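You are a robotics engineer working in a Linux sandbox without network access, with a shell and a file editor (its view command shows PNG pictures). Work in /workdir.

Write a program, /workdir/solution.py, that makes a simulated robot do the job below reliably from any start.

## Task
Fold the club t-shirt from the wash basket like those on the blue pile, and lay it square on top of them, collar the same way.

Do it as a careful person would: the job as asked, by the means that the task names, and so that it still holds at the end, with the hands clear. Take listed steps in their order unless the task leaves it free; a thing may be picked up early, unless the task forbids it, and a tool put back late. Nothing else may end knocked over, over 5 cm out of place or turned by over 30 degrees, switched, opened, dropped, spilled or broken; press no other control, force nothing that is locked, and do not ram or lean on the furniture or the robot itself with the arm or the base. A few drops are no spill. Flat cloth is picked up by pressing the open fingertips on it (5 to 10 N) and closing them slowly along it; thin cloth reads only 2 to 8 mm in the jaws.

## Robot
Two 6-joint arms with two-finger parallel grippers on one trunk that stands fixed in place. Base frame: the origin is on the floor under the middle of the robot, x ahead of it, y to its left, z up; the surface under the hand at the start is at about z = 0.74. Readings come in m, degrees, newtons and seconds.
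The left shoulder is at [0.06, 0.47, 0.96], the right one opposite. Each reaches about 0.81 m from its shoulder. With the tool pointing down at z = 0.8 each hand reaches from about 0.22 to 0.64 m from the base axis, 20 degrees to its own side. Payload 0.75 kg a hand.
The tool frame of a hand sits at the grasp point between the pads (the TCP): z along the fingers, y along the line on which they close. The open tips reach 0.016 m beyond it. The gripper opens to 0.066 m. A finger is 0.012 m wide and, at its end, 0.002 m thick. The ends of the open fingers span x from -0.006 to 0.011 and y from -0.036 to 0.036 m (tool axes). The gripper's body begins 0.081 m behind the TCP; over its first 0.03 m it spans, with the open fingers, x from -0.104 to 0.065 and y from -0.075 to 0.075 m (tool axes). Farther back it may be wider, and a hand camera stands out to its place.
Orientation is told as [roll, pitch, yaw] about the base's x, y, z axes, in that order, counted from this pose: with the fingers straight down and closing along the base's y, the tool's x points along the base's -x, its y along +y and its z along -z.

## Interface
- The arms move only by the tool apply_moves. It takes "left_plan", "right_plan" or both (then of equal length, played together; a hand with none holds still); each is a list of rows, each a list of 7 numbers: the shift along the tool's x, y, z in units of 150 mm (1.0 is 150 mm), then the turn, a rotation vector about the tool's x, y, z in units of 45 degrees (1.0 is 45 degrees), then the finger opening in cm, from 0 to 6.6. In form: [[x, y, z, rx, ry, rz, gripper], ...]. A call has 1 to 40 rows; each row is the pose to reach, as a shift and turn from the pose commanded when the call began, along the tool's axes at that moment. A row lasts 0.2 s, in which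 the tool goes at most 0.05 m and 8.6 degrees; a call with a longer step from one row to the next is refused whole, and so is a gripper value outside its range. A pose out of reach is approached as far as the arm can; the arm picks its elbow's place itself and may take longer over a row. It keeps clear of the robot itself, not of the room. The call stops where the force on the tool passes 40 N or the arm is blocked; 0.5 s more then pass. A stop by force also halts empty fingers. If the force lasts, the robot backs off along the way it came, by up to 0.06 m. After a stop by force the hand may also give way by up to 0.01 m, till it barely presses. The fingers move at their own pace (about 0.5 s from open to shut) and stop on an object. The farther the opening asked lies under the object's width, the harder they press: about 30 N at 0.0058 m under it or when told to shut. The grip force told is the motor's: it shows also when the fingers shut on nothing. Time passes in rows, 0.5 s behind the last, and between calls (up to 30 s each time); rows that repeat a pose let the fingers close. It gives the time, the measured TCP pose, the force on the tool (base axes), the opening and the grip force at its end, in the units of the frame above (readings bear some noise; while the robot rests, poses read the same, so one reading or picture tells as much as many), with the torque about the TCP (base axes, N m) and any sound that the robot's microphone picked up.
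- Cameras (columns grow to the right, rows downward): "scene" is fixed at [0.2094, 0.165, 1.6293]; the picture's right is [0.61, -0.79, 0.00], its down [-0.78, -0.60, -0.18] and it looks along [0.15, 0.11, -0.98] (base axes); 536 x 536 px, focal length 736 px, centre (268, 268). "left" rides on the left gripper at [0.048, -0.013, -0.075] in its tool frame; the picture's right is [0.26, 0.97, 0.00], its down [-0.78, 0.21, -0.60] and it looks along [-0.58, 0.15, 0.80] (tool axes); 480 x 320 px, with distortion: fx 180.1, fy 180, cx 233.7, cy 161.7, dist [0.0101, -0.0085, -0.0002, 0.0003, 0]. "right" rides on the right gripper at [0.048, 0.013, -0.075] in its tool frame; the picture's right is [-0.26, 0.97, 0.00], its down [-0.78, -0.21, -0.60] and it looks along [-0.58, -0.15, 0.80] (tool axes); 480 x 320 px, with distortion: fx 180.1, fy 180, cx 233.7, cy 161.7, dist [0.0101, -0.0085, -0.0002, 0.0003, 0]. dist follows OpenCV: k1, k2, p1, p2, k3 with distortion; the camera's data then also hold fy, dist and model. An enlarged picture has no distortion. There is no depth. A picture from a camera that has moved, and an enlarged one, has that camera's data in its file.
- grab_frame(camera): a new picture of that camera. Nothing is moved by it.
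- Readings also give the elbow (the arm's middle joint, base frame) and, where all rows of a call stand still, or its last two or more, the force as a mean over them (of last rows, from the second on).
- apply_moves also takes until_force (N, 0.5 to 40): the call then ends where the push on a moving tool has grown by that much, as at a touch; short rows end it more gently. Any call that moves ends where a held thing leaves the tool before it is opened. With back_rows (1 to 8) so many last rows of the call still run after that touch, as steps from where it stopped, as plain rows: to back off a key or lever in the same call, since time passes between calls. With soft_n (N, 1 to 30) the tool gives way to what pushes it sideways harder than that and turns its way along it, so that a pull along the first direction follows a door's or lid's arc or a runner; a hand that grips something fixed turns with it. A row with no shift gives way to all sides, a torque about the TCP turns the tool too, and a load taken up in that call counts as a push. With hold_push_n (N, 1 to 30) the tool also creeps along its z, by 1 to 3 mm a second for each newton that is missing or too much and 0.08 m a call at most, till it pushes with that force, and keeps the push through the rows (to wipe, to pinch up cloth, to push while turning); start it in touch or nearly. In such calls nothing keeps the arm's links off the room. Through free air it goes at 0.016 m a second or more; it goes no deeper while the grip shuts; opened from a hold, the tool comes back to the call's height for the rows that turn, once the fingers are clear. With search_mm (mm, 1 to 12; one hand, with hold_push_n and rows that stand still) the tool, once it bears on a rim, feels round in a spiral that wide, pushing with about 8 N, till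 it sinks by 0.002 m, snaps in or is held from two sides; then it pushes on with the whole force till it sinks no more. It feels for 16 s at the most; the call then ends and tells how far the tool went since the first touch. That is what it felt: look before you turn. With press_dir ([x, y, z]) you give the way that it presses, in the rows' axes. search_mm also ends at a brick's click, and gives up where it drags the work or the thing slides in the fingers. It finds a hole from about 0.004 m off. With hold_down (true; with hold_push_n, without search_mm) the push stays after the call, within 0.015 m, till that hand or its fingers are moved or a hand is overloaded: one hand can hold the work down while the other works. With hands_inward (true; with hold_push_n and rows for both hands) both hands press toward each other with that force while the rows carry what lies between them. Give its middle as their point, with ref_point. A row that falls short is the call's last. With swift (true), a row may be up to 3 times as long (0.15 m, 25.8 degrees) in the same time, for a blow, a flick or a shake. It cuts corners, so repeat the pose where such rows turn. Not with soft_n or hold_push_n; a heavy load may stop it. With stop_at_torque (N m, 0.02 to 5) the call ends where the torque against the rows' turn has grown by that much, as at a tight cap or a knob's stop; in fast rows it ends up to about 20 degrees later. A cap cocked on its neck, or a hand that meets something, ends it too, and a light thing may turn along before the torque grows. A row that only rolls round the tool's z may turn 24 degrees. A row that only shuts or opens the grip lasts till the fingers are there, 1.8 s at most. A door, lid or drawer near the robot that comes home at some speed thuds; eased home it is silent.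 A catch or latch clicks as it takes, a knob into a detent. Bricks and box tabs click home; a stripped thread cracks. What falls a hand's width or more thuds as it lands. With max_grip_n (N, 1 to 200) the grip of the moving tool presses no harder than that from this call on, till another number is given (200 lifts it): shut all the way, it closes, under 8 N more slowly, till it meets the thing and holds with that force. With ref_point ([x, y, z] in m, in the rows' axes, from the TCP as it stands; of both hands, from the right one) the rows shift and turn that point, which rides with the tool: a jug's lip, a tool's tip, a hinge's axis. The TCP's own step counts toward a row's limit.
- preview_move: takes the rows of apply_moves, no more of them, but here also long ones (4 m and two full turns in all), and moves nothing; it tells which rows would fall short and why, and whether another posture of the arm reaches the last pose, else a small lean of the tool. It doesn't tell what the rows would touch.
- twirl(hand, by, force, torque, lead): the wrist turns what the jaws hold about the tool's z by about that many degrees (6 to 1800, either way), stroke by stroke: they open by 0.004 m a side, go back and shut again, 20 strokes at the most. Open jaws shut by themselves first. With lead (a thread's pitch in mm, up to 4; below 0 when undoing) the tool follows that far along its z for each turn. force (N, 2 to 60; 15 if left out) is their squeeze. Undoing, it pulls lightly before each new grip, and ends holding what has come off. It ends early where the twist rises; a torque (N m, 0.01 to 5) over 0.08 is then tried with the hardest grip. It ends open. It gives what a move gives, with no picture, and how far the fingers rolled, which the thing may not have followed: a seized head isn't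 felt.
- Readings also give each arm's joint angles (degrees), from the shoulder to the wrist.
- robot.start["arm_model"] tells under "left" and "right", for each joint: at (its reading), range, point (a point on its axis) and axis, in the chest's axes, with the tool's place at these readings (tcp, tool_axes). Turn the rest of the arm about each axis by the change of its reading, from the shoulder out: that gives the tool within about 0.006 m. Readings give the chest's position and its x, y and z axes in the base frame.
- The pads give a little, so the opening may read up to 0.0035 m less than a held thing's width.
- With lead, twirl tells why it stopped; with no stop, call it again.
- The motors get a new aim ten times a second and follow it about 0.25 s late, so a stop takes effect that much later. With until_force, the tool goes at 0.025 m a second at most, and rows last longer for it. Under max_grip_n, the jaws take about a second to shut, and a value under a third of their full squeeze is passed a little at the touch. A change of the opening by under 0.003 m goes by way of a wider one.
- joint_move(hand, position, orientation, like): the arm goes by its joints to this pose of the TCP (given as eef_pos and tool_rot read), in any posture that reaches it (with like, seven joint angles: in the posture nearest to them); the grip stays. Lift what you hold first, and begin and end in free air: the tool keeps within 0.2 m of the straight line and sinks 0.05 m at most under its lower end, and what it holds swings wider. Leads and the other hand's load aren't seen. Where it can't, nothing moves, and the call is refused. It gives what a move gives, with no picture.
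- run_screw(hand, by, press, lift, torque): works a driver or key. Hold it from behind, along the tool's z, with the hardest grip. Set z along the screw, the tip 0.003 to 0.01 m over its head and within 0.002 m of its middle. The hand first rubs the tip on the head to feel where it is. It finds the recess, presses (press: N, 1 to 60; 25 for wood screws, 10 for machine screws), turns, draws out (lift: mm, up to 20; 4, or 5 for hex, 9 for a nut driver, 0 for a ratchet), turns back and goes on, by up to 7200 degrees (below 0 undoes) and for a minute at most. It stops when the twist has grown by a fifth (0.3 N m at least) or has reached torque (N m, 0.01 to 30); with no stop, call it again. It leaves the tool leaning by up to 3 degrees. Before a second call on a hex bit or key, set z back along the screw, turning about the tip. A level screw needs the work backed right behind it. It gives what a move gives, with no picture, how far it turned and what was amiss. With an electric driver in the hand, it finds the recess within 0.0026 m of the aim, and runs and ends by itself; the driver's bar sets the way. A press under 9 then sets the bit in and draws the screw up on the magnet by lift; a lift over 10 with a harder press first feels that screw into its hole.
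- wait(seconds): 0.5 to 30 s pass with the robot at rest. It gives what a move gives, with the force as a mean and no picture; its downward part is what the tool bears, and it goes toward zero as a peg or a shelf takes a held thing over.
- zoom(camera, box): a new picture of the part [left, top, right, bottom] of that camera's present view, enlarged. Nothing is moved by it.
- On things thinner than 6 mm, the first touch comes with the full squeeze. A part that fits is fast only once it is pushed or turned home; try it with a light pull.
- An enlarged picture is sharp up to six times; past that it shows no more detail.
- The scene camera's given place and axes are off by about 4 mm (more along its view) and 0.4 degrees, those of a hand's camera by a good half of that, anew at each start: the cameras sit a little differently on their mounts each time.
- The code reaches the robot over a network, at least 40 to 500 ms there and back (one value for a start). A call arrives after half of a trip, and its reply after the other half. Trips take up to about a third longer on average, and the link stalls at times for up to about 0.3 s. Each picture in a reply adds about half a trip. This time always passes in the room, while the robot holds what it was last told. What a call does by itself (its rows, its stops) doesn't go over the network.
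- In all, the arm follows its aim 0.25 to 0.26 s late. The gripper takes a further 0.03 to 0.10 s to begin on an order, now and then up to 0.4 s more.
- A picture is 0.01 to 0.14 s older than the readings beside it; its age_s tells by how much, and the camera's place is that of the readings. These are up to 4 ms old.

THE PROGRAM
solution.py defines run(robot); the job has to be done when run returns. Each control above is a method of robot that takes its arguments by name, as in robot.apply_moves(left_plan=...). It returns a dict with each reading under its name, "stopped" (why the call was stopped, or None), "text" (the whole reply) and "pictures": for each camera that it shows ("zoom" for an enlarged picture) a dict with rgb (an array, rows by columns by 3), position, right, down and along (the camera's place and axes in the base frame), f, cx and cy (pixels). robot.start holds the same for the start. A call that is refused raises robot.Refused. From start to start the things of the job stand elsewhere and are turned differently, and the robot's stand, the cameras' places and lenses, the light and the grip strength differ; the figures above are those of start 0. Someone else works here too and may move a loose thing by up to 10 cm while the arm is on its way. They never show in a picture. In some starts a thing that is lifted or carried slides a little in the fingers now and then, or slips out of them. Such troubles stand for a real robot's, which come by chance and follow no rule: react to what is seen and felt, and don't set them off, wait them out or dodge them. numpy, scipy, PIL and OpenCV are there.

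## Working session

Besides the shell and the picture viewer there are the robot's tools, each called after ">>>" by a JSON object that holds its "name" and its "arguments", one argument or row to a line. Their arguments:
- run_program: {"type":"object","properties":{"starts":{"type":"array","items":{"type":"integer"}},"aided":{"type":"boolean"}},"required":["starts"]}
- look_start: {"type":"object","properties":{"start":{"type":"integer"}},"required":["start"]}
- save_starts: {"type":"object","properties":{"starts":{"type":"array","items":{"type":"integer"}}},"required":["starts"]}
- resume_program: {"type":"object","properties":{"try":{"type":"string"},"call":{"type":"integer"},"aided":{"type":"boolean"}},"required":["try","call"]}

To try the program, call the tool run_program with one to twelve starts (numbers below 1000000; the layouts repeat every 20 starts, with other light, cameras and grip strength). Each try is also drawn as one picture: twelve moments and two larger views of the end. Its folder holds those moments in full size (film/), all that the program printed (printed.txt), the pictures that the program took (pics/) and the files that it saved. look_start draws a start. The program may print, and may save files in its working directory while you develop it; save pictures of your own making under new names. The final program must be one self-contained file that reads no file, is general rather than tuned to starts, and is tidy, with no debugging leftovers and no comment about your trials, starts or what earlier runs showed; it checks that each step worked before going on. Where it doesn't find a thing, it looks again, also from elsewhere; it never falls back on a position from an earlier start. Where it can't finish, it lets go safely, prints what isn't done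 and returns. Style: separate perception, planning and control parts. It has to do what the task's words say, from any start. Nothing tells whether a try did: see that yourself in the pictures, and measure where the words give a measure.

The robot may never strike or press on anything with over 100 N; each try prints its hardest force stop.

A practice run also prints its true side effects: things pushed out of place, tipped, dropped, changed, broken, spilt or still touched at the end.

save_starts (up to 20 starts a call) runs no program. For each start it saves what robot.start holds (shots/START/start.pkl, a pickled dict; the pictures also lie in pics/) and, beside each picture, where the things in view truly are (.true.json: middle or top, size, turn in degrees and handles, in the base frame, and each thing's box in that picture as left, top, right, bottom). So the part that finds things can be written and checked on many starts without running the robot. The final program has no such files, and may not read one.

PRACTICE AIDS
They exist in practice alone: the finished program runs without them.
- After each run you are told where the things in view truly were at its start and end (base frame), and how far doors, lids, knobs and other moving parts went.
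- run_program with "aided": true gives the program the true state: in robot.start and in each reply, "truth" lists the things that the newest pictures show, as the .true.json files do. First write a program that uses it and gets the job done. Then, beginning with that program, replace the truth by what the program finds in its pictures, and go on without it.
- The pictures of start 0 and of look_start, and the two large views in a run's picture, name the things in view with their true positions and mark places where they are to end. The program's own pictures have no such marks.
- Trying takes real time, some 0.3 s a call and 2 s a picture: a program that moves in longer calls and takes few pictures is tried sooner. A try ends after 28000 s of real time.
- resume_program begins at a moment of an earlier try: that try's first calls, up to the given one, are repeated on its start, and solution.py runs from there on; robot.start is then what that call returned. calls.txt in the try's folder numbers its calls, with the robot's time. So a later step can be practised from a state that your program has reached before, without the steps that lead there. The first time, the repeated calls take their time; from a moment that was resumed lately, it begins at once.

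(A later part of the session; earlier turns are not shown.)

```bash
cd /workdir && wc -l src/*.py && cat dev/X.txt
```

```text
   94 src/a_geometry.py
  660 src/b_perception.py
  398 src/c_planning.py
  219 src/d_control.py
  331 src/e_job.py
  119 src/z_debug.py
 1821 total
inside=.012, open=4.4, roll=20, force=7.0, end=.004, h=(.102,.114,.122,.117,.094,.076),
top=0.0, hopen=5.0, onward=-.03, stops=[(.02,.07,.8),(.045,.125,.7),(-.025,.125,.5),(-.095,.12,.4),(-.165,.112,.4),(-.21,.08,.35),(-.24,.04,.3)]
```

```bash
cd /workdir && cat src/a_geometry.py src/e_job.py
```

```text
"""Fold the t-shirt from the wash basket and lay it on the pile.

The basket is slid aside and the shirt is drawn out, spread face up, folded in
thirds and in half with both hands, and dragged onto the pile; the basket goes
back to its place. The file has five parts: geometry, perception, planning,
control and the job itself.
"""
from copy import copy
from typing import NamedTuple

import cv2
import numpy as np
from scipy import ndimage
from scipy.optimize import least_squares
from scipy.spatial import cKDTree
from scipy.spatial.transform import Rotation

# =============================================================================
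# Geometry (metres and degrees; heights count from the table top)
# =============================================================================

TABLE_Z = 0.74
UP = np.array([0.0, 0.0, 1.0])
TOOL_DOWN = np.diag([-1.0, 1.0, -1.0])


class Setback(Exception):
    """A step did not work out; the job looks again and carries on from there."""


def length(v):
    return np.linalg.norm(v, axis=-1)


def unit(v):
    v = np.asarray(v, float)
    return v / np.maximum(length(v), 1e-9)[..., None]


def heading(degrees):
    return np.array([np.cos(np.radians(degrees)), np.sin(np.radians(degrees))])


def bearing(v):
    return float(np.degrees(np.arctan2(v[1], v[0])))


def wrap(degrees, period=360):
    return (degrees + period / 2) % period - period / 2


def at(xy, height):
    return np.array([xy[0], xy[1], TABLE_Z + height])


def turn(axis, degrees):
    return cv2.Rodrigues(unit(axis) * np.radians(degrees))[0]


def pointing(yaw, tilt=0.0, roll=0.0):
    """Tool axes with the fingers closing square to `yaw`, tilted toward it and rolled to its left."""
    return turn(UP, yaw) @ turn([1, 0, 0], roll) @ turn([0, -1, 0], tilt) @ TOOL_DOWN


def depth_in(corners, points):
    """How far inside the polygon each point lies; negative outside it."""
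    ring = np.float32(corners)
    return np.array([cv2.pointPolygonTest(ring, tuple(p), True) for p in np.atleast_2d(points).tolist()])


def angle_between(a, b):
    return np.degrees(np.arccos(np.clip((np.sum(a * b) - 1) / 2, -1, 1)))


class Place(NamedTuple):
    """A point on the table with a direction: own x along it, own y to its left."""
    xy: np.ndarray
    yaw: float

    @property
    def axes(self):
        return np.array([heading(self.yaw), heading(self.yaw + 90)])

    def to_table(self, points):
        return self.xy + np.asarray(points) @ self.axes

    def to_own(self, points):
        return (np.asarray(points) - self.xy) @ self.axes.T

    def mirror(self, points):
        return self.to_table(self.to_own(points) * [1, -1])

    def shifted(self, x, y=0.0):
        return Place(self.to_table([x, y]), self.yaw)
# =============================================================================
# The job
# =============================================================================


class Job:
    """Each step looks first, acts on what it sees, and names the step that comes next."""

    MOST_STEPS, MOST_MISSES, MOST_FOLDS = 110, 8, 7

    def __init__(self, robot):
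        self.hands = Hands(robot)
        self.table = self.plan = self.pile = self.packet = self.basket = self.basket_home = None
        self.shirt_xy = self.shirt_yaw = None
        self.basket_away = self.drawn_out = self.carried = False
        self.misses = self.smoothings = self.folds = self.cross_folds = self.shoves = 0
        self.corrections = []
        self.undone = 'the shirt is not folded on the pile'

    def run(self):
        if self.work(dbg_resume(self) or self.survey) or True: return log('END', _dbg.get('clock'), self.undone)  #DBG
        self.work(self.survey)
        if self.basket_away:
            self.packet = None
            self.work(self.return_basket)
        if self.undone:
            print(f'Not done: {self.undone}.')
        if self.basket_away:
            print('Not done: the basket is not back in its place.')

    def work(self, step):
        """Take step after step. One that meets a setback is taken again, with empty hands."""
        self.misses = 0
        for _ in range(self.MOST_STEPS):
            if dbg_step(self, step): return  #DBG
            try:
                step, self.misses = step(), 0
            except Setback as setback:
                print(f'{step.__name__}: {setback}'[:100])
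                log('SETBACK', setback)  #DBG
                self.misses += 1
                self.let_go()
            if step is None or self.misses > self.MOST_MISSES:
                return

    def let_go(self):
        """Put down whatever is still held, and lift the hands clear."""
        for arm in self.hands.arms:
            for _ in range(2):
                try:
                    self.hands.put_down(arm)
                    break
                except Setback as setback:
                    print(f'letting go: {setback}'[:100])

    # --- looking ---

    def look(self, xy=None):
        """A view from high up: of the middle of the table, or of its part about a point."""
        right = self.hands.right
        joints = OVERVIEW_JOINTS if xy is None else lookout_joints(right.kinematics, xy)
        self.hands.travel({self.hands.left: REST['left'], right: right.kinematics.pose(joints, OPEN)})
        self.hands.pause()
        view = self.hands.view('right')
        _, usual = min(self.corrections, key=lambda c: length(c[0] - view.position), default=(None, None))
        register(view, self.table, self.basket, usual)
        self.corrections.append((view.position, view.correction[:3] @ view.axes))
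        return view

    def views(self, xy):
        """Views to search through, beginning with the best one for a point."""
        overview_first = xy is None or xy[1] > -0.33
        spots = [None, xy] if overview_first else [xy, None]
        for spot in spots + [(0.5, y) for y in (-0.45, -0.75, -0.1)]:
            try:
                yield self.look(spot)
            except Setback as setback:
                print(f'looking: {setback}'[:100])

    def enlarged(self, view, xy):
        closer = self.hands.view('right', view.box_around(xy))
        closer.correct(view.correction)
        return closer

    def see_shirt(self, thickness):
        best = None
        for view in self.views(self.shirt_xy):
            for cloth in find_cloths(view, self.table, thickness, self.pile)[:1]:
                closer = self.enlarged(view, cloth.cells[::9])
                cloth = (find_cloths(closer, self.table, thickness, self.pile) + [cloth])[0]
                cloth.view = closer  #DBG
                if best is None or cloth.area > best.area:
                    best = cloth
                if cloth.hidden_edge < 0.12:
                    self.shirt_xy = cloth.centre
                    return cloth
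        if best is None:
            raise Setback('the shirt is not in sight')
        return best

    def see_pile(self, thickness=PILE):
        """Measure the pile: the cloth that lies nearest to where it is expected."""
        expected = np.array([0.4, self.table.left - 0.95]) if self.pile is None else self.pile.place.xy

        def found(view):
            cloths = find_cloths(view, self.table, thickness)
            cloth = min(cloths, key=lambda cloth: cloth.distance(expected), default=None)
            return cloth if cloth and cloth.distance(expected) < 0.3 and cloth.hidden_edge < 0.08 else None

        for view in self.views(expected):
            cloth = found(view)
            if cloth:
                closer = self.enlarged(view, cloth.cells[::9])
                pile = Folded(found(closer) or cloth, self.pile and self.pile.place.yaw)
                show_folded('pile' if thickness == PILE else 'top', closer, pile, self.pile)  #DBG
                if pile.emblem or self.pile:
                    return pile
        raise Setback('the pile is not in sight')

    def see_packet_and_pile(self):
        """Find both again from one pose, so that their places agree; tells whether they lie side by side."""
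        for view in self.views((self.packet.place.xy + self.pile.place.xy) / 2):
            packet, pile = (thing.follow(self.enlarged(view, thing.surroundings(0.06)), self.table)
                            for thing in (self.packet, self.pile))
            if packet and pile and not pile.holds(packet.surroundings(-0.025)).any() \
                    and length(packet.place.xy - pile.place.xy) > pile.wide:
                self.packet, self.pile = packet, pile
                show_pair(packet.cloth.view, packet, pile)  #DBG
                return True
        return False

    def faults(self, folded):
        """The flaws that are worth folding anew for; the more folds were made, the fewer are."""
        log('NOTE', ', '.join(f'{k} {v:.1f}' for k, v in flaws(folded, self.pile).items() if v > 0.75) or 'fine')  #DBG
        if LOOSE: return [name for name, share in flaws(folded, self.pile).items() if share > LOOSE]  #DBG
        return [name for name, share in flaws(folded, self.pile).items() if share > 0.88 + 0.12 * self.folds]

    def see_basket(self):
        for view in self.views(self.basket.xy):
            basket = find_basket(view, self.basket.xy, 0.22)
            show('basket', view, Patch.around(self.basket.xy, 0.32, 0.0025), None, [basket.to_table(basket_rim())] if basket else [], h=0.06)  #DBG
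            if basket:
                self.basket = basket
                return view
        raise Setback('the basket is not in sight')

    # --- the basket ---

    def slide_basket(self, goal):
        """Slide the basket by its near wall as far toward the goal as one hand can."""
        hands = self.hands
        hand, route = self.plan.basket_route(self.basket, goal)
        arm = getattr(hands, hand)
        wall = at(self.basket.to_table(Planner.BASKET_WALL), 0.042)
        axes = arm.kinematics.level(wall, self.basket.yaw + (90 if hand == 'right' else -90), 10)
        hands.hover({arm: Pose(wall, axes, 5.0)}, 0.06)
        if not self.basket_away:
            now = find_basket(hands.view('scene'), self.basket.xy) or self.basket
            if length(now.xy - self.basket.xy) > 0.012 or abs(now.yaw - self.basket.yaw) > 6:
                self.basket = self.basket_home = now
                raise Setback('the basket has been moved')
        lag = arm.lag
        hands.move({arm: [Pose(wall - lag), Pose(opening=SHUT)]}, 0.025)
        if not arm.holding:
            raise Setback("the basket's wall was missed")
        self.basket_away = True
        poses = [Pose(at(place.to_table(Planner.BASKET_WALL), 0.05) - lag,
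                      turn(UP, place.yaw - self.basket.yaw) @ axes) for place in [self.basket] + route]
        try:
            hands.move({arm: poses + [Pose(poses[-1].p - 0.008 * UP)]}, 0.035)
        finally:
            self.basket = Place(arm.p[:2], route[-1].yaw).shifted(-Planner.BASKET_WALL[0])
        hands.release([arm], 3.5)

    # --- the steps ---

    def survey(self):
        hands = self.hands
        lookout = lookout_joints(hands.right.kinematics, (0.5, -0.7))
        hands.travel({hands.left: REST['left'], hands.right: hands.right.kinematics.pose(lookout, OPEN)})
        view = hands.view('scene')
        self.table = find_table(view)
        self.plan = Planner(hands.left.kinematics, hands.right.kinematics, self.table)
        heaps = find_cloths(view, self.table, PILE)
        self.shirt_xy = heaps[0].centre if heaps else np.array([self.table.near + 0.25, self.table.left - 0.25])
        self.basket = find_basket(view, self.shirt_xy)
        if self.basket is None:
            self.basket = Place(self.shirt_xy, 0.0)
            self.see_basket()
        self.basket_home = self.basket
        self.pile = self.see_pile()
        log(self.table)  #DBG
        return self.park_basket

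    def park_basket(self):
        if self.basket_away or self.misses:
            self.see_basket()
        if not self.basket_away:
            self.basket_home = self.basket
        if length(self.basket.xy - self.plan.parking.xy) < 0.05:
            self.shirt_xy = self.basket.xy
            return self.spread
        self.slide_basket(self.plan.parking)
        return self.park_basket

    def take_out(self, cloth):
        """Grasp the top of the heap in the basket and draw it out over the table."""
        hands, arm = self.hands, self.hands.right
        xy = self.basket.to_table(np.clip(self.basket.to_own(cloth.centre), -0.05, 0.05))
        top = Pose(at(xy, 0.07), arm.kinematics.level(at(xy, 0.07), 0, 60), 6.0)
        hands.hover({arm: top}, 0.06)
        for deeper in (0, 0.02, 0.036):
            hands.move({arm: [Pose(top.p - deeper * UP, opening=6.0), Pose(opening=SHUT)]}, 0.025)
            if arm.holding:
                return hands.drag(arm, self.plan.drag_path(0.3, self.pile))
        raise Setback('the shirt in the basket was missed')

    def spread(self):
        """One move toward a shirt that lies flat, front up, with its hem to the left."""
        hands, plan = self.hands, self.plan
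        cloth = self.see_shirt(FLAT)
        self.shirt_xy = None
        if np.all(np.abs(self.basket.to_own(cloth.centre)) < BASKET_SIZE / 2):
            self.drawn_out = None
            self.take_out(cloth)
            return self.spread
        lie = read_lie(cloth)
        moves = plan.spreading_moves(lie, self.drawn_out, self.smoothings)
        if not moves:
            raise OutOfReach('the shirt is out of reach')
        move = moves[self.misses // 2 % len(moves)]
        show_lie(self, lie, move)  #DBG
        hands.pinch(dict(zip(hands.arms[::-1], move.grips[::-1])), cloth)
        self.drawn_out = move.name == 'drag'
        if plan.fold_grips(lie):
            self.smoothings = 0 if move.name == 'fold' else self.smoothings + 1
        if move.name == 'drag':
            hands.drag(hands.right, plan.drag_path(0.5, self.pile))
        elif move.name == 'fold':
            hands.lay(plan.thirds_path(hands.span + 0.012), 0.03, 4.0, 0.01)
            self.folds, self.cross_folds, self.shirt_yaw = self.folds + 1, 0, Planner.STRIP_BEARING
            return self.fold_across
        else:
            hands.lay(plan.lay_path(move, hands.span))
        return self.spread

    def fold_across(self):
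        """Shorten the strip by a fold; once it is as short as the pile, slide it out of the basket's way."""
        hands = self.hands
        folded = Folded(self.see_shirt(STRIP if self.cross_folds < 2 else PACKET), self.shirt_yaw)
        show_folded('strip' if folded.long > 0.29 else 'packet', folded.cloth.view, folded)  #DBG
        self.shirt_yaw = folded.place.yaw
        if self.faults(folded) or self.cross_folds > 3:
            return self.spread
        if folded.long < Planner.SHORTEST_STRIP:
            self.packet, self.shoves = folded, 0
            self.shove(self.plan.waiting_route(folded, self.pile))
            return self.return_basket
        grips, path, onward = self.plan.cross_fold(folded, self.pile)
        shifts = hands.pinch(dict(zip(hands.arms, grips)), folded.cloth)
        path = [[pose._replace(p=pose.p + shift) for pose, shift in zip(pair, shifts)] for pair in path]
        if RESUME and self.cross_folds: path = dbg_watch(hands, path)  #DBG
        hands.lay(path, 0.03, 4.0, 0.01, onward)
        self.cross_folds += 1
        return self.fold_across

    def shove(self, places):
        arm, path = self.hands.right, self.plan.shove_path(places)
        self.hands.bear_on(path[0])
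        try:
            self.hands.shove(path)
        finally:
            turned = wrap(bearing(arm.axes[:2, 1]) - bearing(path[0].axes[:2, 1]))
            self.packet.place = Place(arm.p[:2], places[0].yaw + turned).shifted(*-Planner.THICK_END)
            self.shirt_xy, self.shirt_yaw = self.packet.place

    def return_basket(self):
        self.see_basket()
        if length(self.basket.xy - self.basket_home.xy) < 0.025 and abs(self.basket.yaw - self.basket_home.yaw) < 12:
            self.basket_away = False
            return self.packet and self.stack
        self.slide_basket(self.basket_home)
        return self.return_basket

    def stack(self):
        """Slide the folded shirt up to the pile's collar; once it is in line, draw it onto the pile."""
        if not self.see_packet_and_pile():
            return self.inspect if self.carried else self.start_over
        hands, arm, packet = self.hands, self.hands.right, self.packet
        route = self.plan.launch_route(packet, self.pile, 0.5 * (1 + self.shoves + self.misses))
        if RESUME and self.shoves: route = []  #DBG
        if route:
            self.shove(route)
            self.shoves += 1
            return self.stack
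        shift, = hands.pinch({arm: self.plan.stack_grip(packet)}, packet.cloth)
        path = self.plan.stack_path(packet, self.pile, arm.told.axes)
        self.carried = True
        if RESUME: path = dbg_transfer(hands, path, shift)  #DBG
        hands.move({arm: [pose._replace(p=pose.p + shift) for pose in path]})
        hands.release([arm], 5.0)
        if RESUME: dbg_side(hands)  #DBG
        return self.inspect

    def inspect(self):
        """Check that the shirt lies neatly on the pile."""
        astray = find_cloths(self.look(self.pile.place.xy), self.table, STACK, self.pile)
        faults = ['beside the pile'] if astray else self.faults(self.see_pile(STACK))
        if faults and self.folds < self.MOST_FOLDS:
            return self.start_over
        self.undone = faults and 'the shirt does not lie neatly on the pile (' + ', '.join(faults) + ')'
        return None

    def start_over(self):
        """Take the shirt away from the pile, to spread and fold it anew."""
        hands, arm = self.hands, self.hands.right
        view = self.look(self.pile.place.xy)
        loose = find_cloths(view, self.table, PILE, self.pile)
        if not loose and not self.carried:
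            raise Setback('the shirt is not in sight')
        grip = self.plan.retrieving_grip(loose[0] if loose else None, self.pile)
        for cloth in find_cloths(view, self.table, PILE)[:1]:
            hands.pinch({arm: grip}, cloth)
            hands.drag(arm, self.plan.retrieving_path(self.pile))
        self.packet, self.drawn_out, self.carried = None, None, False
        self.see_basket()
        return self.park_basket


def run(robot):
    Job(robot).run()
```

```bash
cd /workdir && cat src/c_planning.py
```

```text
# =============================================================================
# Planning
# =============================================================================

OPEN, SHUT = 6.6, 0.0


class OutOfReach(Setback):
    pass


class Pose(NamedTuple):
    """Place, axes and finger opening (cm) of a hand; as a goal, None keeps a value."""
    p: np.ndarray = None
    axes: np.ndarray = None
    opening: float = None


class Grip(NamedTuple):
    """Where and how to pinch: the fingers close square to `yaw`, give or take `slack`.

    They press with `force` on cloth that lies `height` over the table, and should gather `bulk`.
    """
    xy: np.ndarray
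    yaw: float
    opening: float = 3.6
    slack: int = 40
    tilt: float = 0.0
    roll: float = 0.0
    force: float = 6.0
    height: float = 0.0
    bulk: float = 0.001


class Move(NamedTuple):
    """A way to open the shirt further or to fold it: its kind, and the grips from left to right."""
    name: str
    grips: tuple
    way: int = -1


class Kinematics:
    """What one arm can reach."""

    UPPER_ARM, FOREARM, HAND, ELBOW_OFFSET = 0.3059, 0.300, 0.1997, 11.25
    RANGE = np.array([[-175, 175], [-104, 70], [20, 178], [-120, 120], [8, 126], [-175, 175]])
    BODY = np.array([[x, y, z] for z in (-0.08, -0.12)
                     for x, y in ((0, 0.075), (0, -0.075), (-0.104, 0), (0.08, 0.03), (0.08, -0.03))])

    def __init__(self, hand):
        self.shoulder = np.array([0.06, 0.47 if hand == 'left' else -0.47, 0.96])
        self.wall = np.inf

    def azimuth(self, p):
        return bearing(p[:2] - self.shoulder[:2])

    def radius(self, p):
        return length(p[:2] - self.shoulder[:2])

    def sag(self, p):
        """How far the hand stays under its aim while the arm rises or draws in."""
        return 0.062 * self.radius(p) - 0.008

    def pose(self, q, opening=None):
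        waist = turn(UP, q[0])
        upper = waist @ turn([0, 1, 0], q[1] + self.ELBOW_OFFSET)
        fore = waist @ turn([0, 1, 0], q[1] + q[2])
        axes = fore @ turn(UP, q[3]) @ turn([0, 1, 0], q[4]) @ turn(UP, q[5])
        links = self.UPPER_ARM * upper + self.FOREARM * fore + self.HAND * axes
        return Pose(self.shoulder + links @ UP, axes, opening)

    def joints(self, p, axes):
        wrist = p - self.HAND * axes[:, 2] - self.shoulder
        span, a, b = length(wrist), self.UPPER_ARM, self.FOREARM
        if not 0.1 < span < a + b - 0.002:
            return None
        pitch = bearing([wrist[2], length(wrist[:2])])
        upper = pitch - np.degrees(np.arccos((a * a + span ** 2 - b * b) / (2 * a * span)))
        fore = pitch + np.degrees(np.arccos((b * b + span ** 2 - a * a) / (2 * b * span)))
        m = (turn(UP, bearing(wrist)) @ turn([0, 1, 0], fore)).T @ axes
        upper -= self.ELBOW_OFFSET
        return np.array([bearing(wrist), upper, fore - upper, bearing(m[:2, 2]),
                         bearing([m[2, 2], length(m[:2, 2])]), bearing([-m[2, 0], m[2, 1]])])

    def allows(self, p, axes, spare=3):
        q = self.joints(p, axes)
        return q is not None and np.all(q > self.RANGE[:, 0] + spare * np.array([1, 1, 2, 3, 2, 1])) \
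            and np.all(q < self.RANGE[:, 1] - spare * np.array([1, 1, 1, 3, 1, 1]))

    def clear(self, p, axes):
        """Whether the gripper's body keeps off the robot's stand and the wall."""
        x, _, z = (p + self.BODY @ axes.T).T
        return not np.any((x < 0.19) & (z < TABLE_Z + 0.12)) and max(x.max(), p[0]) < self.wall

    def lean(self, p, axes):
        """These axes, leant no more than it takes to reach the point."""
        if self.allows(p, axes):
            return axes
        azimuth = self.azimuth(p)
        tilts = [t for t in range(-40, 150, 3) if self.allows(p, pointing(azimuth, t))]
        if tilts:
            pivot = np.cross(axes[:, 2], pointing(azimuth, np.median(tilts))[:, 2])
            for degrees in range(130):
                if self.allows(p, turn(pivot, degrees) @ axes):
                    return turn(pivot, degrees) @ axes
        raise OutOfReach(f'{p.round(2)} is out of reach')

    def level(self, p, yaw, slack=0, tilt=0.0, roll=0.0):
        """Axes whose closing line is level but for the roll, as near to the yaw and tilt as the reach allows."""
        options = [(d, t) for d in range(-slack, slack + 1, 5) for t in range(-42, 43, 2)]
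        for d, t in sorted(options, key=lambda o: 2 * o[0] ** 2 + (o[1] - tilt) ** 2):
            axes = pointing(yaw + d, t, roll)
            if self.allows(p, axes, 6) and self.allows(p + 0.05 * UP, axes, 5) and self.clear(p, axes):
                return axes
        raise OutOfReach(f'{p.round(2)} is out of reach')

    def outward(self, xy, yaw):
        """Of the two yaws with the same closing line, the one that faces away from the shoulder."""
        return self.azimuth(xy) + wrap(yaw - self.azimuth(xy), 180)

    def grip_axes(self, grip):
        return self.level(at(grip.xy, 0.016), grip.yaw, grip.slack, grip.tilt, grip.roll)

    def line(self, start, goal, count):
        """So many poses along the straight line to the goal."""
        p, axes, opening = (old if new is None else new for old, new in zip(start, goal))
        swing = Rotation.from_matrix(start.axes.T @ self.lean(p, axes)).as_rotvec()
        poses = []
        for share in np.arange(1, count + 1) / count:
            point = start.p + share * (p - start.p)
            turned = start.axes @ cv2.Rodrigues(share * swing)[0]
            poses.append(Pose(point, self.lean(point, turned), opening))
        return poses

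    def sweep(self, start, goal, step, degrees):
        """Poses along an even motion of the joints to the goal."""
        first, last = self.joints(start.p, self.lean(*start[:2])), self.joints(*goal[:2])
        opening = start.opening if goal.opening is None else goal.opening
        for count in range(1, 80):
            poses = [self.pose(q, opening) for q in np.linspace(first, last, count + 1)[1:]]
            if coarseness([start] + poses, step, degrees) <= 1:
                return poses
        raise OutOfReach('no smooth way leads there')


def coarseness(poses, step, degrees):
    return max(max(length(b.p - a.p) / step, angle_between(a.axes, b.axes) / degrees)
               for a, b in zip(poses, poses[1:]))


def tip_drop(axes, opening):
    """How far the lowest point of the fingertips lies under the grasp point."""
    tips = [[x, y * opening / 200, 0.016] for x in (-0.006, 0.006) for y in (-1, 1)]
    return -np.min(tips @ axes[2])


REST = {'left': Pose(at((0.25, 0.60), 0.33), pointing(30), 3.6),
        'right': Pose(at((0.30, -0.45), 0.36), pointing(0), OPEN)}
BETWEEN_HANDS = (0.4, -0.03)
OVERVIEW_JOINTS = (76, -19, 32, 0, 106, 142)


def lookout_joints(kinematics, xy):
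    """Joints that hold the right camera high, seeing across the table between open fingers."""
    return np.clip(kinematics.azimuth(np.array([0.5, xy[1]])) + 13, -35, 55), -14, 32, 0, 97, 163


def both(left_xy, toward, span, left_height, right_height=None, roll=0.0):
    """Poses of two hands that hold cloth between them, `toward` leading from left to right."""
    right_height = left_height if right_height is None else right_height
    right_xy = left_xy + np.sqrt(span ** 2 - (right_height - left_height) ** 2) * heading(toward)
    return (Pose(at(left_xy, left_height), pointing(toward, 15, roll)),
            Pose(at(right_xy, right_height), pointing(toward + 180, 15, -roll)))


def flaws(folded, pile):
    """What is amiss with a folded shirt, each as a share of what can be let pass."""
    if folded.emblem is None:
        return {'emblem not on top': np.inf}
    along, aside = np.abs(folded.emblem.xy - EMBLEM)
    found = {'wrong width': abs(folded.wide - pile.wide) / 0.017,
             'collar off the middle': aside / 0.016,
             'collar off the end': along / 0.02,
             'askew': abs(folded.emblem.yaw) / 7,
             'wrinkled': folded.wrinkled / 2e-4,
             'sticking out': folded.bulge / 0.013}
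    if folded.long < Planner.SHORTEST_STRIP:
        found.update({'wrong length': abs(folded.long - pile.long) / 0.018, 'not square': folded.dent / 0.016})
    return found


class Planner:
    """Chooses grips and paths from what has been seen; it moves nothing."""

    DRAG_BEARING, LAY_BEARING, STRIP_BEARING = 100, -77, -100
    TUCK, SHORTEST_STRIP = 0.092, 0.29
    THICK_END = np.array([-0.062, 0.0])
    BASKET_WALL = (-BASKET_SIZE[0] / 2 + 0.002, 0.0)

    def __init__(self, left, right, table):
        self.left, self.right, self.table = left, right, table
        left.wall = right.wall = table.near + 0.59
        self.work_y = min(table.left - 0.03, 0.12)
        self.parking = Place(np.array([table.near + 0.465, -0.65]), 0.0)

    def pinchable(self, kinematics, grip):
        """The grip, drawn in a little if it is too near the table's edge; None if it can't be made."""
        xy = np.array([max(grip.xy[0], self.table.near + 0.018), min(grip.xy[1], self.table.left - 0.018)])
        try:
            kinematics.grip_axes(grip._replace(xy=xy))
        except OutOfReach:
            return None
        return grip._replace(xy=xy) if length(xy - grip.xy) < 0.035 else None

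    def basket_route(self, basket, goal):
        """The hand that takes the basket's near wall next, and the places it slides it through."""
        handover = Place(np.array([0.46, 0.0]), 0.0)
        is_left, goes_left = (p.to_table(self.BASKET_WALL)[1] > 0.055 for p in (basket, goal))
        if is_left or goes_left and length(basket.xy - handover.xy) < 0.08:
            return 'left', [goal if goes_left else handover]
        end = handover if goes_left else goal
        lane = [Place(np.array([self.parking.xy[0] - nearer, y]), 0.0) for nearer, y in ((0.09, -0.1), (0.0, -0.265))
                if (basket.xy[1] - y) * (end.xy[1] - y) < -nearer / 3]
        return 'right', sorted(lane, key=lambda place: abs(place.xy[1] - basket.xy[1])) + [end]

    def grip_pair(self, left_xy, right_xy, opening=3.6, slack=70):
        if left_xy is None or right_xy is None:
            return None
        toward = bearing(right_xy - left_xy)
        grips = (self.pinchable(self.left, Grip(left_xy, toward, opening, slack)),
                 self.pinchable(self.right, Grip(right_xy, toward + 180, opening, slack)))
        return grips if -170 < toward < -10 and all(grips) else None

    def spreading_moves(self, lie, drawn_out, smoothings):
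        """The moves that can be made on the shirt as it lies, the most promising first.

        The more often it was laid out anew to smooth it, the less smooth it has to be for the fold.
        """
        cloth = lie.cloth
        flatness = lie.score + 5 * cloth.area
        sides = [] if flatness < 0.8 or cloth.area < 0.06 else \
            sorted((1, -1), key=lambda side: -(lie.sleeve(side) + lie.flank(side) - lie.folded(side)))
        moves = [Move('fold', self.fold_grips(lie))] if flatness > 1.655 - 0.04 * smoothings else []
        moves += [Move('side', self.grip_pair(lie.hem_corner(side), lie.free_shoulder(side)),
                       side if lie.face_up else -side) for side in sides]
        moves += [Move('ends', self.grip_pair(lie.hem_corner(side), lie.cuff_across(side))) for side in sides]
        if drawn_out:
            first = cloth.tip(heading(self.DRAG_BEARING))
            last = cloth.edge.points[length(cloth.edge.points - first).argmax()]
            if length(last - first) > 0.39:
                moves.append(Move('ends', self.grip_pair(cloth.behind(first), cloth.behind(last))))
        trailing = 35 if drawn_out is False else self.DRAG_BEARING + 180
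        points = [lie.hem_corner(side) for side in sides]
        points += [cloth.behind(tip) for tip in cloth.corners(heading(trailing))]
        for xy in (xy for xy in points if xy is not None):
            grip = Grip(xy, self.right.outward(xy, bearing(cloth.inward(xy))), 3.6, slack=60)
            moves.append(Move('drag', (self.pinchable(self.right, grip),)))
        return [move for move in moves if move.grips and all(move.grips)]

    def drag_path(self, hanging, pile):
        """From where that much cloth hangs free, down a slope that draws it out on the table."""
        end = np.array([self.table.near + 0.12, min(self.table.left - 0.06, 0.11)])
        starts = np.array([(0.64, -0.39),
                           (self.table.near + 0.2, max(pile.place.xy[1] + 0.21, -0.6))])
        start = starts[length(starts - end).argmax()]
        end = start + min(length(end - start), hanging / 0.62) * unit(end - start)
        top, bottom = at(start, hanging + 0.08), at(end, 0.03)
        return [Pose(top, self.right.lean(top, pointing(self.right.azimuth(top)))), Pose(top - 0.06 * UP),
                Pose(bottom, self.right.lean(bottom, pointing(bearing(end - start))))]

    def lay_path(self, move, span):
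        """Lift the cloth until it hangs free, then lay it out away from the robot or toward it."""
        y, sideways = self.work_y - 0.03, 0.0
        if move.name == 'side':
            span, hanging, last = np.clip(0.371, span + 0.012, span + 0.03), np.array([0.31, 0.38]), -93
        else:
            span, hanging, last = span + 0.012, np.array([0.31, 0.31]), -75
            y, sideways = min(y, 0.06), 0.05
        if move.way > 0:
            (start, first), (end, last) = (0.22, -90), (0.56, -73)
        else:
            farthest = min(self.table.near + 0.54, 0.73)
            start, first = 0.61, bearing([farthest - 0.61, -span])
            end = max(self.table.near + 0.035, 0.24)
        return [both(np.array([0.41, y]), -80, span, 0.25),
                both(np.array([start + 0.06 * move.way, y + sideways]), first, span, *hanging + 0.07),
                both(np.array([start, y + sideways]), first, span, *hanging + 0.025),
                both(np.array([end, y]), last, span, 0.03)]

    def fold_grips(self, lie):
        """The ends of the near fold line, if the shirt lies front up and flat enough to fold."""
        flat = lie.face_up and lie.spill < 0.05 and lie.folded(-1) < 0.3 and lie.sleeve(-1) > 0.4 \
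            and min(lie.collar(), lie.shoulder(-1), lie.flank(-1), lie.hem(-1)) > 0.5
        if not flat:
            return None
        return self.grip_pair(lie.bottom(-1).to_table([HEM_X + 0.018, -0.082]),
                              lie.top.to_table([-0.035, -0.085]), 4.0, slack=15)

    def thirds_path(self, span):
        """Lay the far third down going out, then the middle over it and the near third coming back."""
        end = Place(np.array([0.33, 0.0]), self.STRIP_BEARING)
        stops = [((0.018, -0.025), 0.38, 0.395, 0), ((0.018, -0.015), 0.294, 0.338, 0),
                 ((0.008, 0.265), 0.183, 0.199, 0), ((0.005, 0.185), 0.146, 0.162, 5),
                 ((0.003, 0.10), 0.089, 0.103, 10), ((0.0, 0.0), 0.032, 0.035, 10)]
        return [both(np.array([0.38, 0.02]), self.LAY_BEARING, span, 0.2)] + \
            [both(end.to_table(xy), end.yaw, span, *rest) for xy, *rest in stops]

    def cross_fold(self, strip, pile):
        """Grips and path that raise a line across the strip and lay it down over the part below it.

        The hem is turned under first, so that the fold in half needs no lift that would open the sides.
        """
        line, opening, onward = strip.neck.shifted(X['top'] - pile.long), X['hopen'], X['onward']
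        stops = X['stops']
        if RESUME and strip.place.xy[1] < -0.2: line, onward, stops = strip.place.shifted(-0.19), -0.01, [(0, .03, .5), (-.02, .03, .5), (-.05, .03, .5)]  #DBG
        half, yaw = strip.wide / 2 - 0.019, line.yaw + 90

        def pose(kinematics, y, tilt, x, height, rising, roll=0):
            xy = line.to_table([x, y])
            return Pose(at(xy, height + rising * kinematics.sag(xy)), pointing(yaw, tilt, roll))

        grips = [Grip(line.to_table([0, y]), yaw, opening, 60, tilt) for y, tilt in ((-half, 25), (half, -20))]
        path = [(pose(self.left, -half, 35, *stop), pose(self.right, half, -20, *stop)) for stop in stops]
        return grips, path, onward * line.axes[0]

    def waiting_place(self, pile):
        """Where the folded shirt is out of the basket's way."""
        xy = max(self.table.near + 0.135, 0.36), max(pile.place.xy[1] + 0.245, -0.5)
        return Place(np.array(xy), pile.place.yaw)

    def waiting_route(self, packet, pile):
        start, goal = packet.place, self.waiting_place(pile)
        return [start, Place(np.array([0.43, (start.xy[1] + goal.xy[1]) / 2]), (start.yaw + goal.yaw) / 2), goal]

    def launch_route(self, packet, pile, slack):
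        """The places through which the folded shirt is slid up to the pile's collar; none if it is there."""
        goal = pile.place.shifted((pile.long + packet.long) / 2 + 0.025)
        while self.right.radius(goal.to_table(self.THICK_END)) > 0.688 and goal.xy[1] < -0.5:
            goal = Place(goal.xy + [0, 0.003], goal.yaw - 0.3)
        ahead, aside = np.abs(goal.to_own(packet.place.xy))
        if max(ahead / 0.025, aside / 0.015, abs(packet.place.yaw - goal.yaw) / 5) < slack \
                and self.pinchable(self.right, self.stack_grip(packet)):
            return []
        corner = [Place(np.array([goal.xy[0], packet.place.xy[1]]), goal.yaw)] if aside > 0.1 else []
        return [packet.place, *corner, goal]

    def shove_path(self, places):
        """Poses of the open right hand that take the folded shirt through the places, by its thick end."""
        places, options = [place.shifted(*self.THICK_END) for place in places], []
        for askew in (*range(-40, 41, 10), *range(140, 221, 10)):
            try:
                axes = [self.right.level(at(p.xy, 0.02), p.yaw + askew) for p in places]
            except OutOfReach:
                continue
            rolls = [self.right.joints(at(p.xy, 0.02), a)[5] for p, a in zip(places, axes)]
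            if np.abs(np.diff(rolls)).max() < 150:
                options.append((sum(1 + a[2, 2] for a in axes) + 0.003 * abs(wrap(askew, 180)), axes))
        if not options:
            raise OutOfReach('the folded shirt is out of reach')
        axes = min(options, key=lambda option: option[0])[1]
        return [Pose(at(p.xy, tip_drop(a, OPEN)), a, OPEN) for p, a in zip(places, axes)]

    @staticmethod
    def stack_grip(packet):
        """The middle of the fold edge, with the fingers leaning so that the outer one scoops it up."""
        return Grip(packet.place.to_table([X['inside'] - packet.long / 2, 0]), packet.place.yaw - 90, X['open'], 10,
                    roll=X['roll'], force=X['force'], bulk=0.003)

    def stack_path(self, packet, pile, axes):
        """Draw the folded shirt by its fold edge over the pile's collar and down on its far end."""
        start = pile.place.to_own(self.stack_grip(packet).xy)
        end = X['end'] - packet.long / 2
        swing = -0.25 * start[1]
        H = X['h']
        stops = [(start[0] - 0.008, 0.5 * start[1], H[0], 1), (0.09, 0.6 * swing, H[1], 1),
                 (0.017, swing, H[2], 1), (end + 0.048, 0.6 * swing, H[3], 0.5),
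                 (end, 0.2 * swing, H[4], 0.25), (end, 0.2 * swing, H[5], 0.25)]
        axes = turn(UP, pile.place.yaw - packet.place.yaw) @ axes
        poses = []
        for x, y, height, rising in stops:
            xy = pile.place.to_table([x, y])
            poses.append(Pose(at(xy, height + rising * self.right.sag(xy)), axes))
        return poses

    def retrieving_grip(self, loose, pile):
        """Where to pinch the shirt that lies on the pile, or with the part `loose` beside it."""
        cells = [] if loose is None else loose.cells[~pile.holds(loose.cells, 0.055)][::25]
        for xy in sorted(cells, key=lambda xy: length(xy - loose.centre)):
            grip = Grip(xy, self.right.azimuth(xy), 4.5)
            if self.right.radius(xy) < 0.7 and self.pinchable(self.right, grip):
                return grip
        return Grip(pile.place.xy, self.right.azimuth(pile.place.xy), 4.5, height=PILE + 0.012)

    def retrieving_path(self, pile):
        """Lift the shirt free of the pile and heap it up out of the basket's way."""
        xy = self.waiting_place(pile).xy
        return [Pose(p, self.right.lean(p, pointing(self.right.azimuth(p))))
                for p in (at(xy, 0.5), at(xy, 0.3), at(xy + [-0.03, 0.04], 0.05))]
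```

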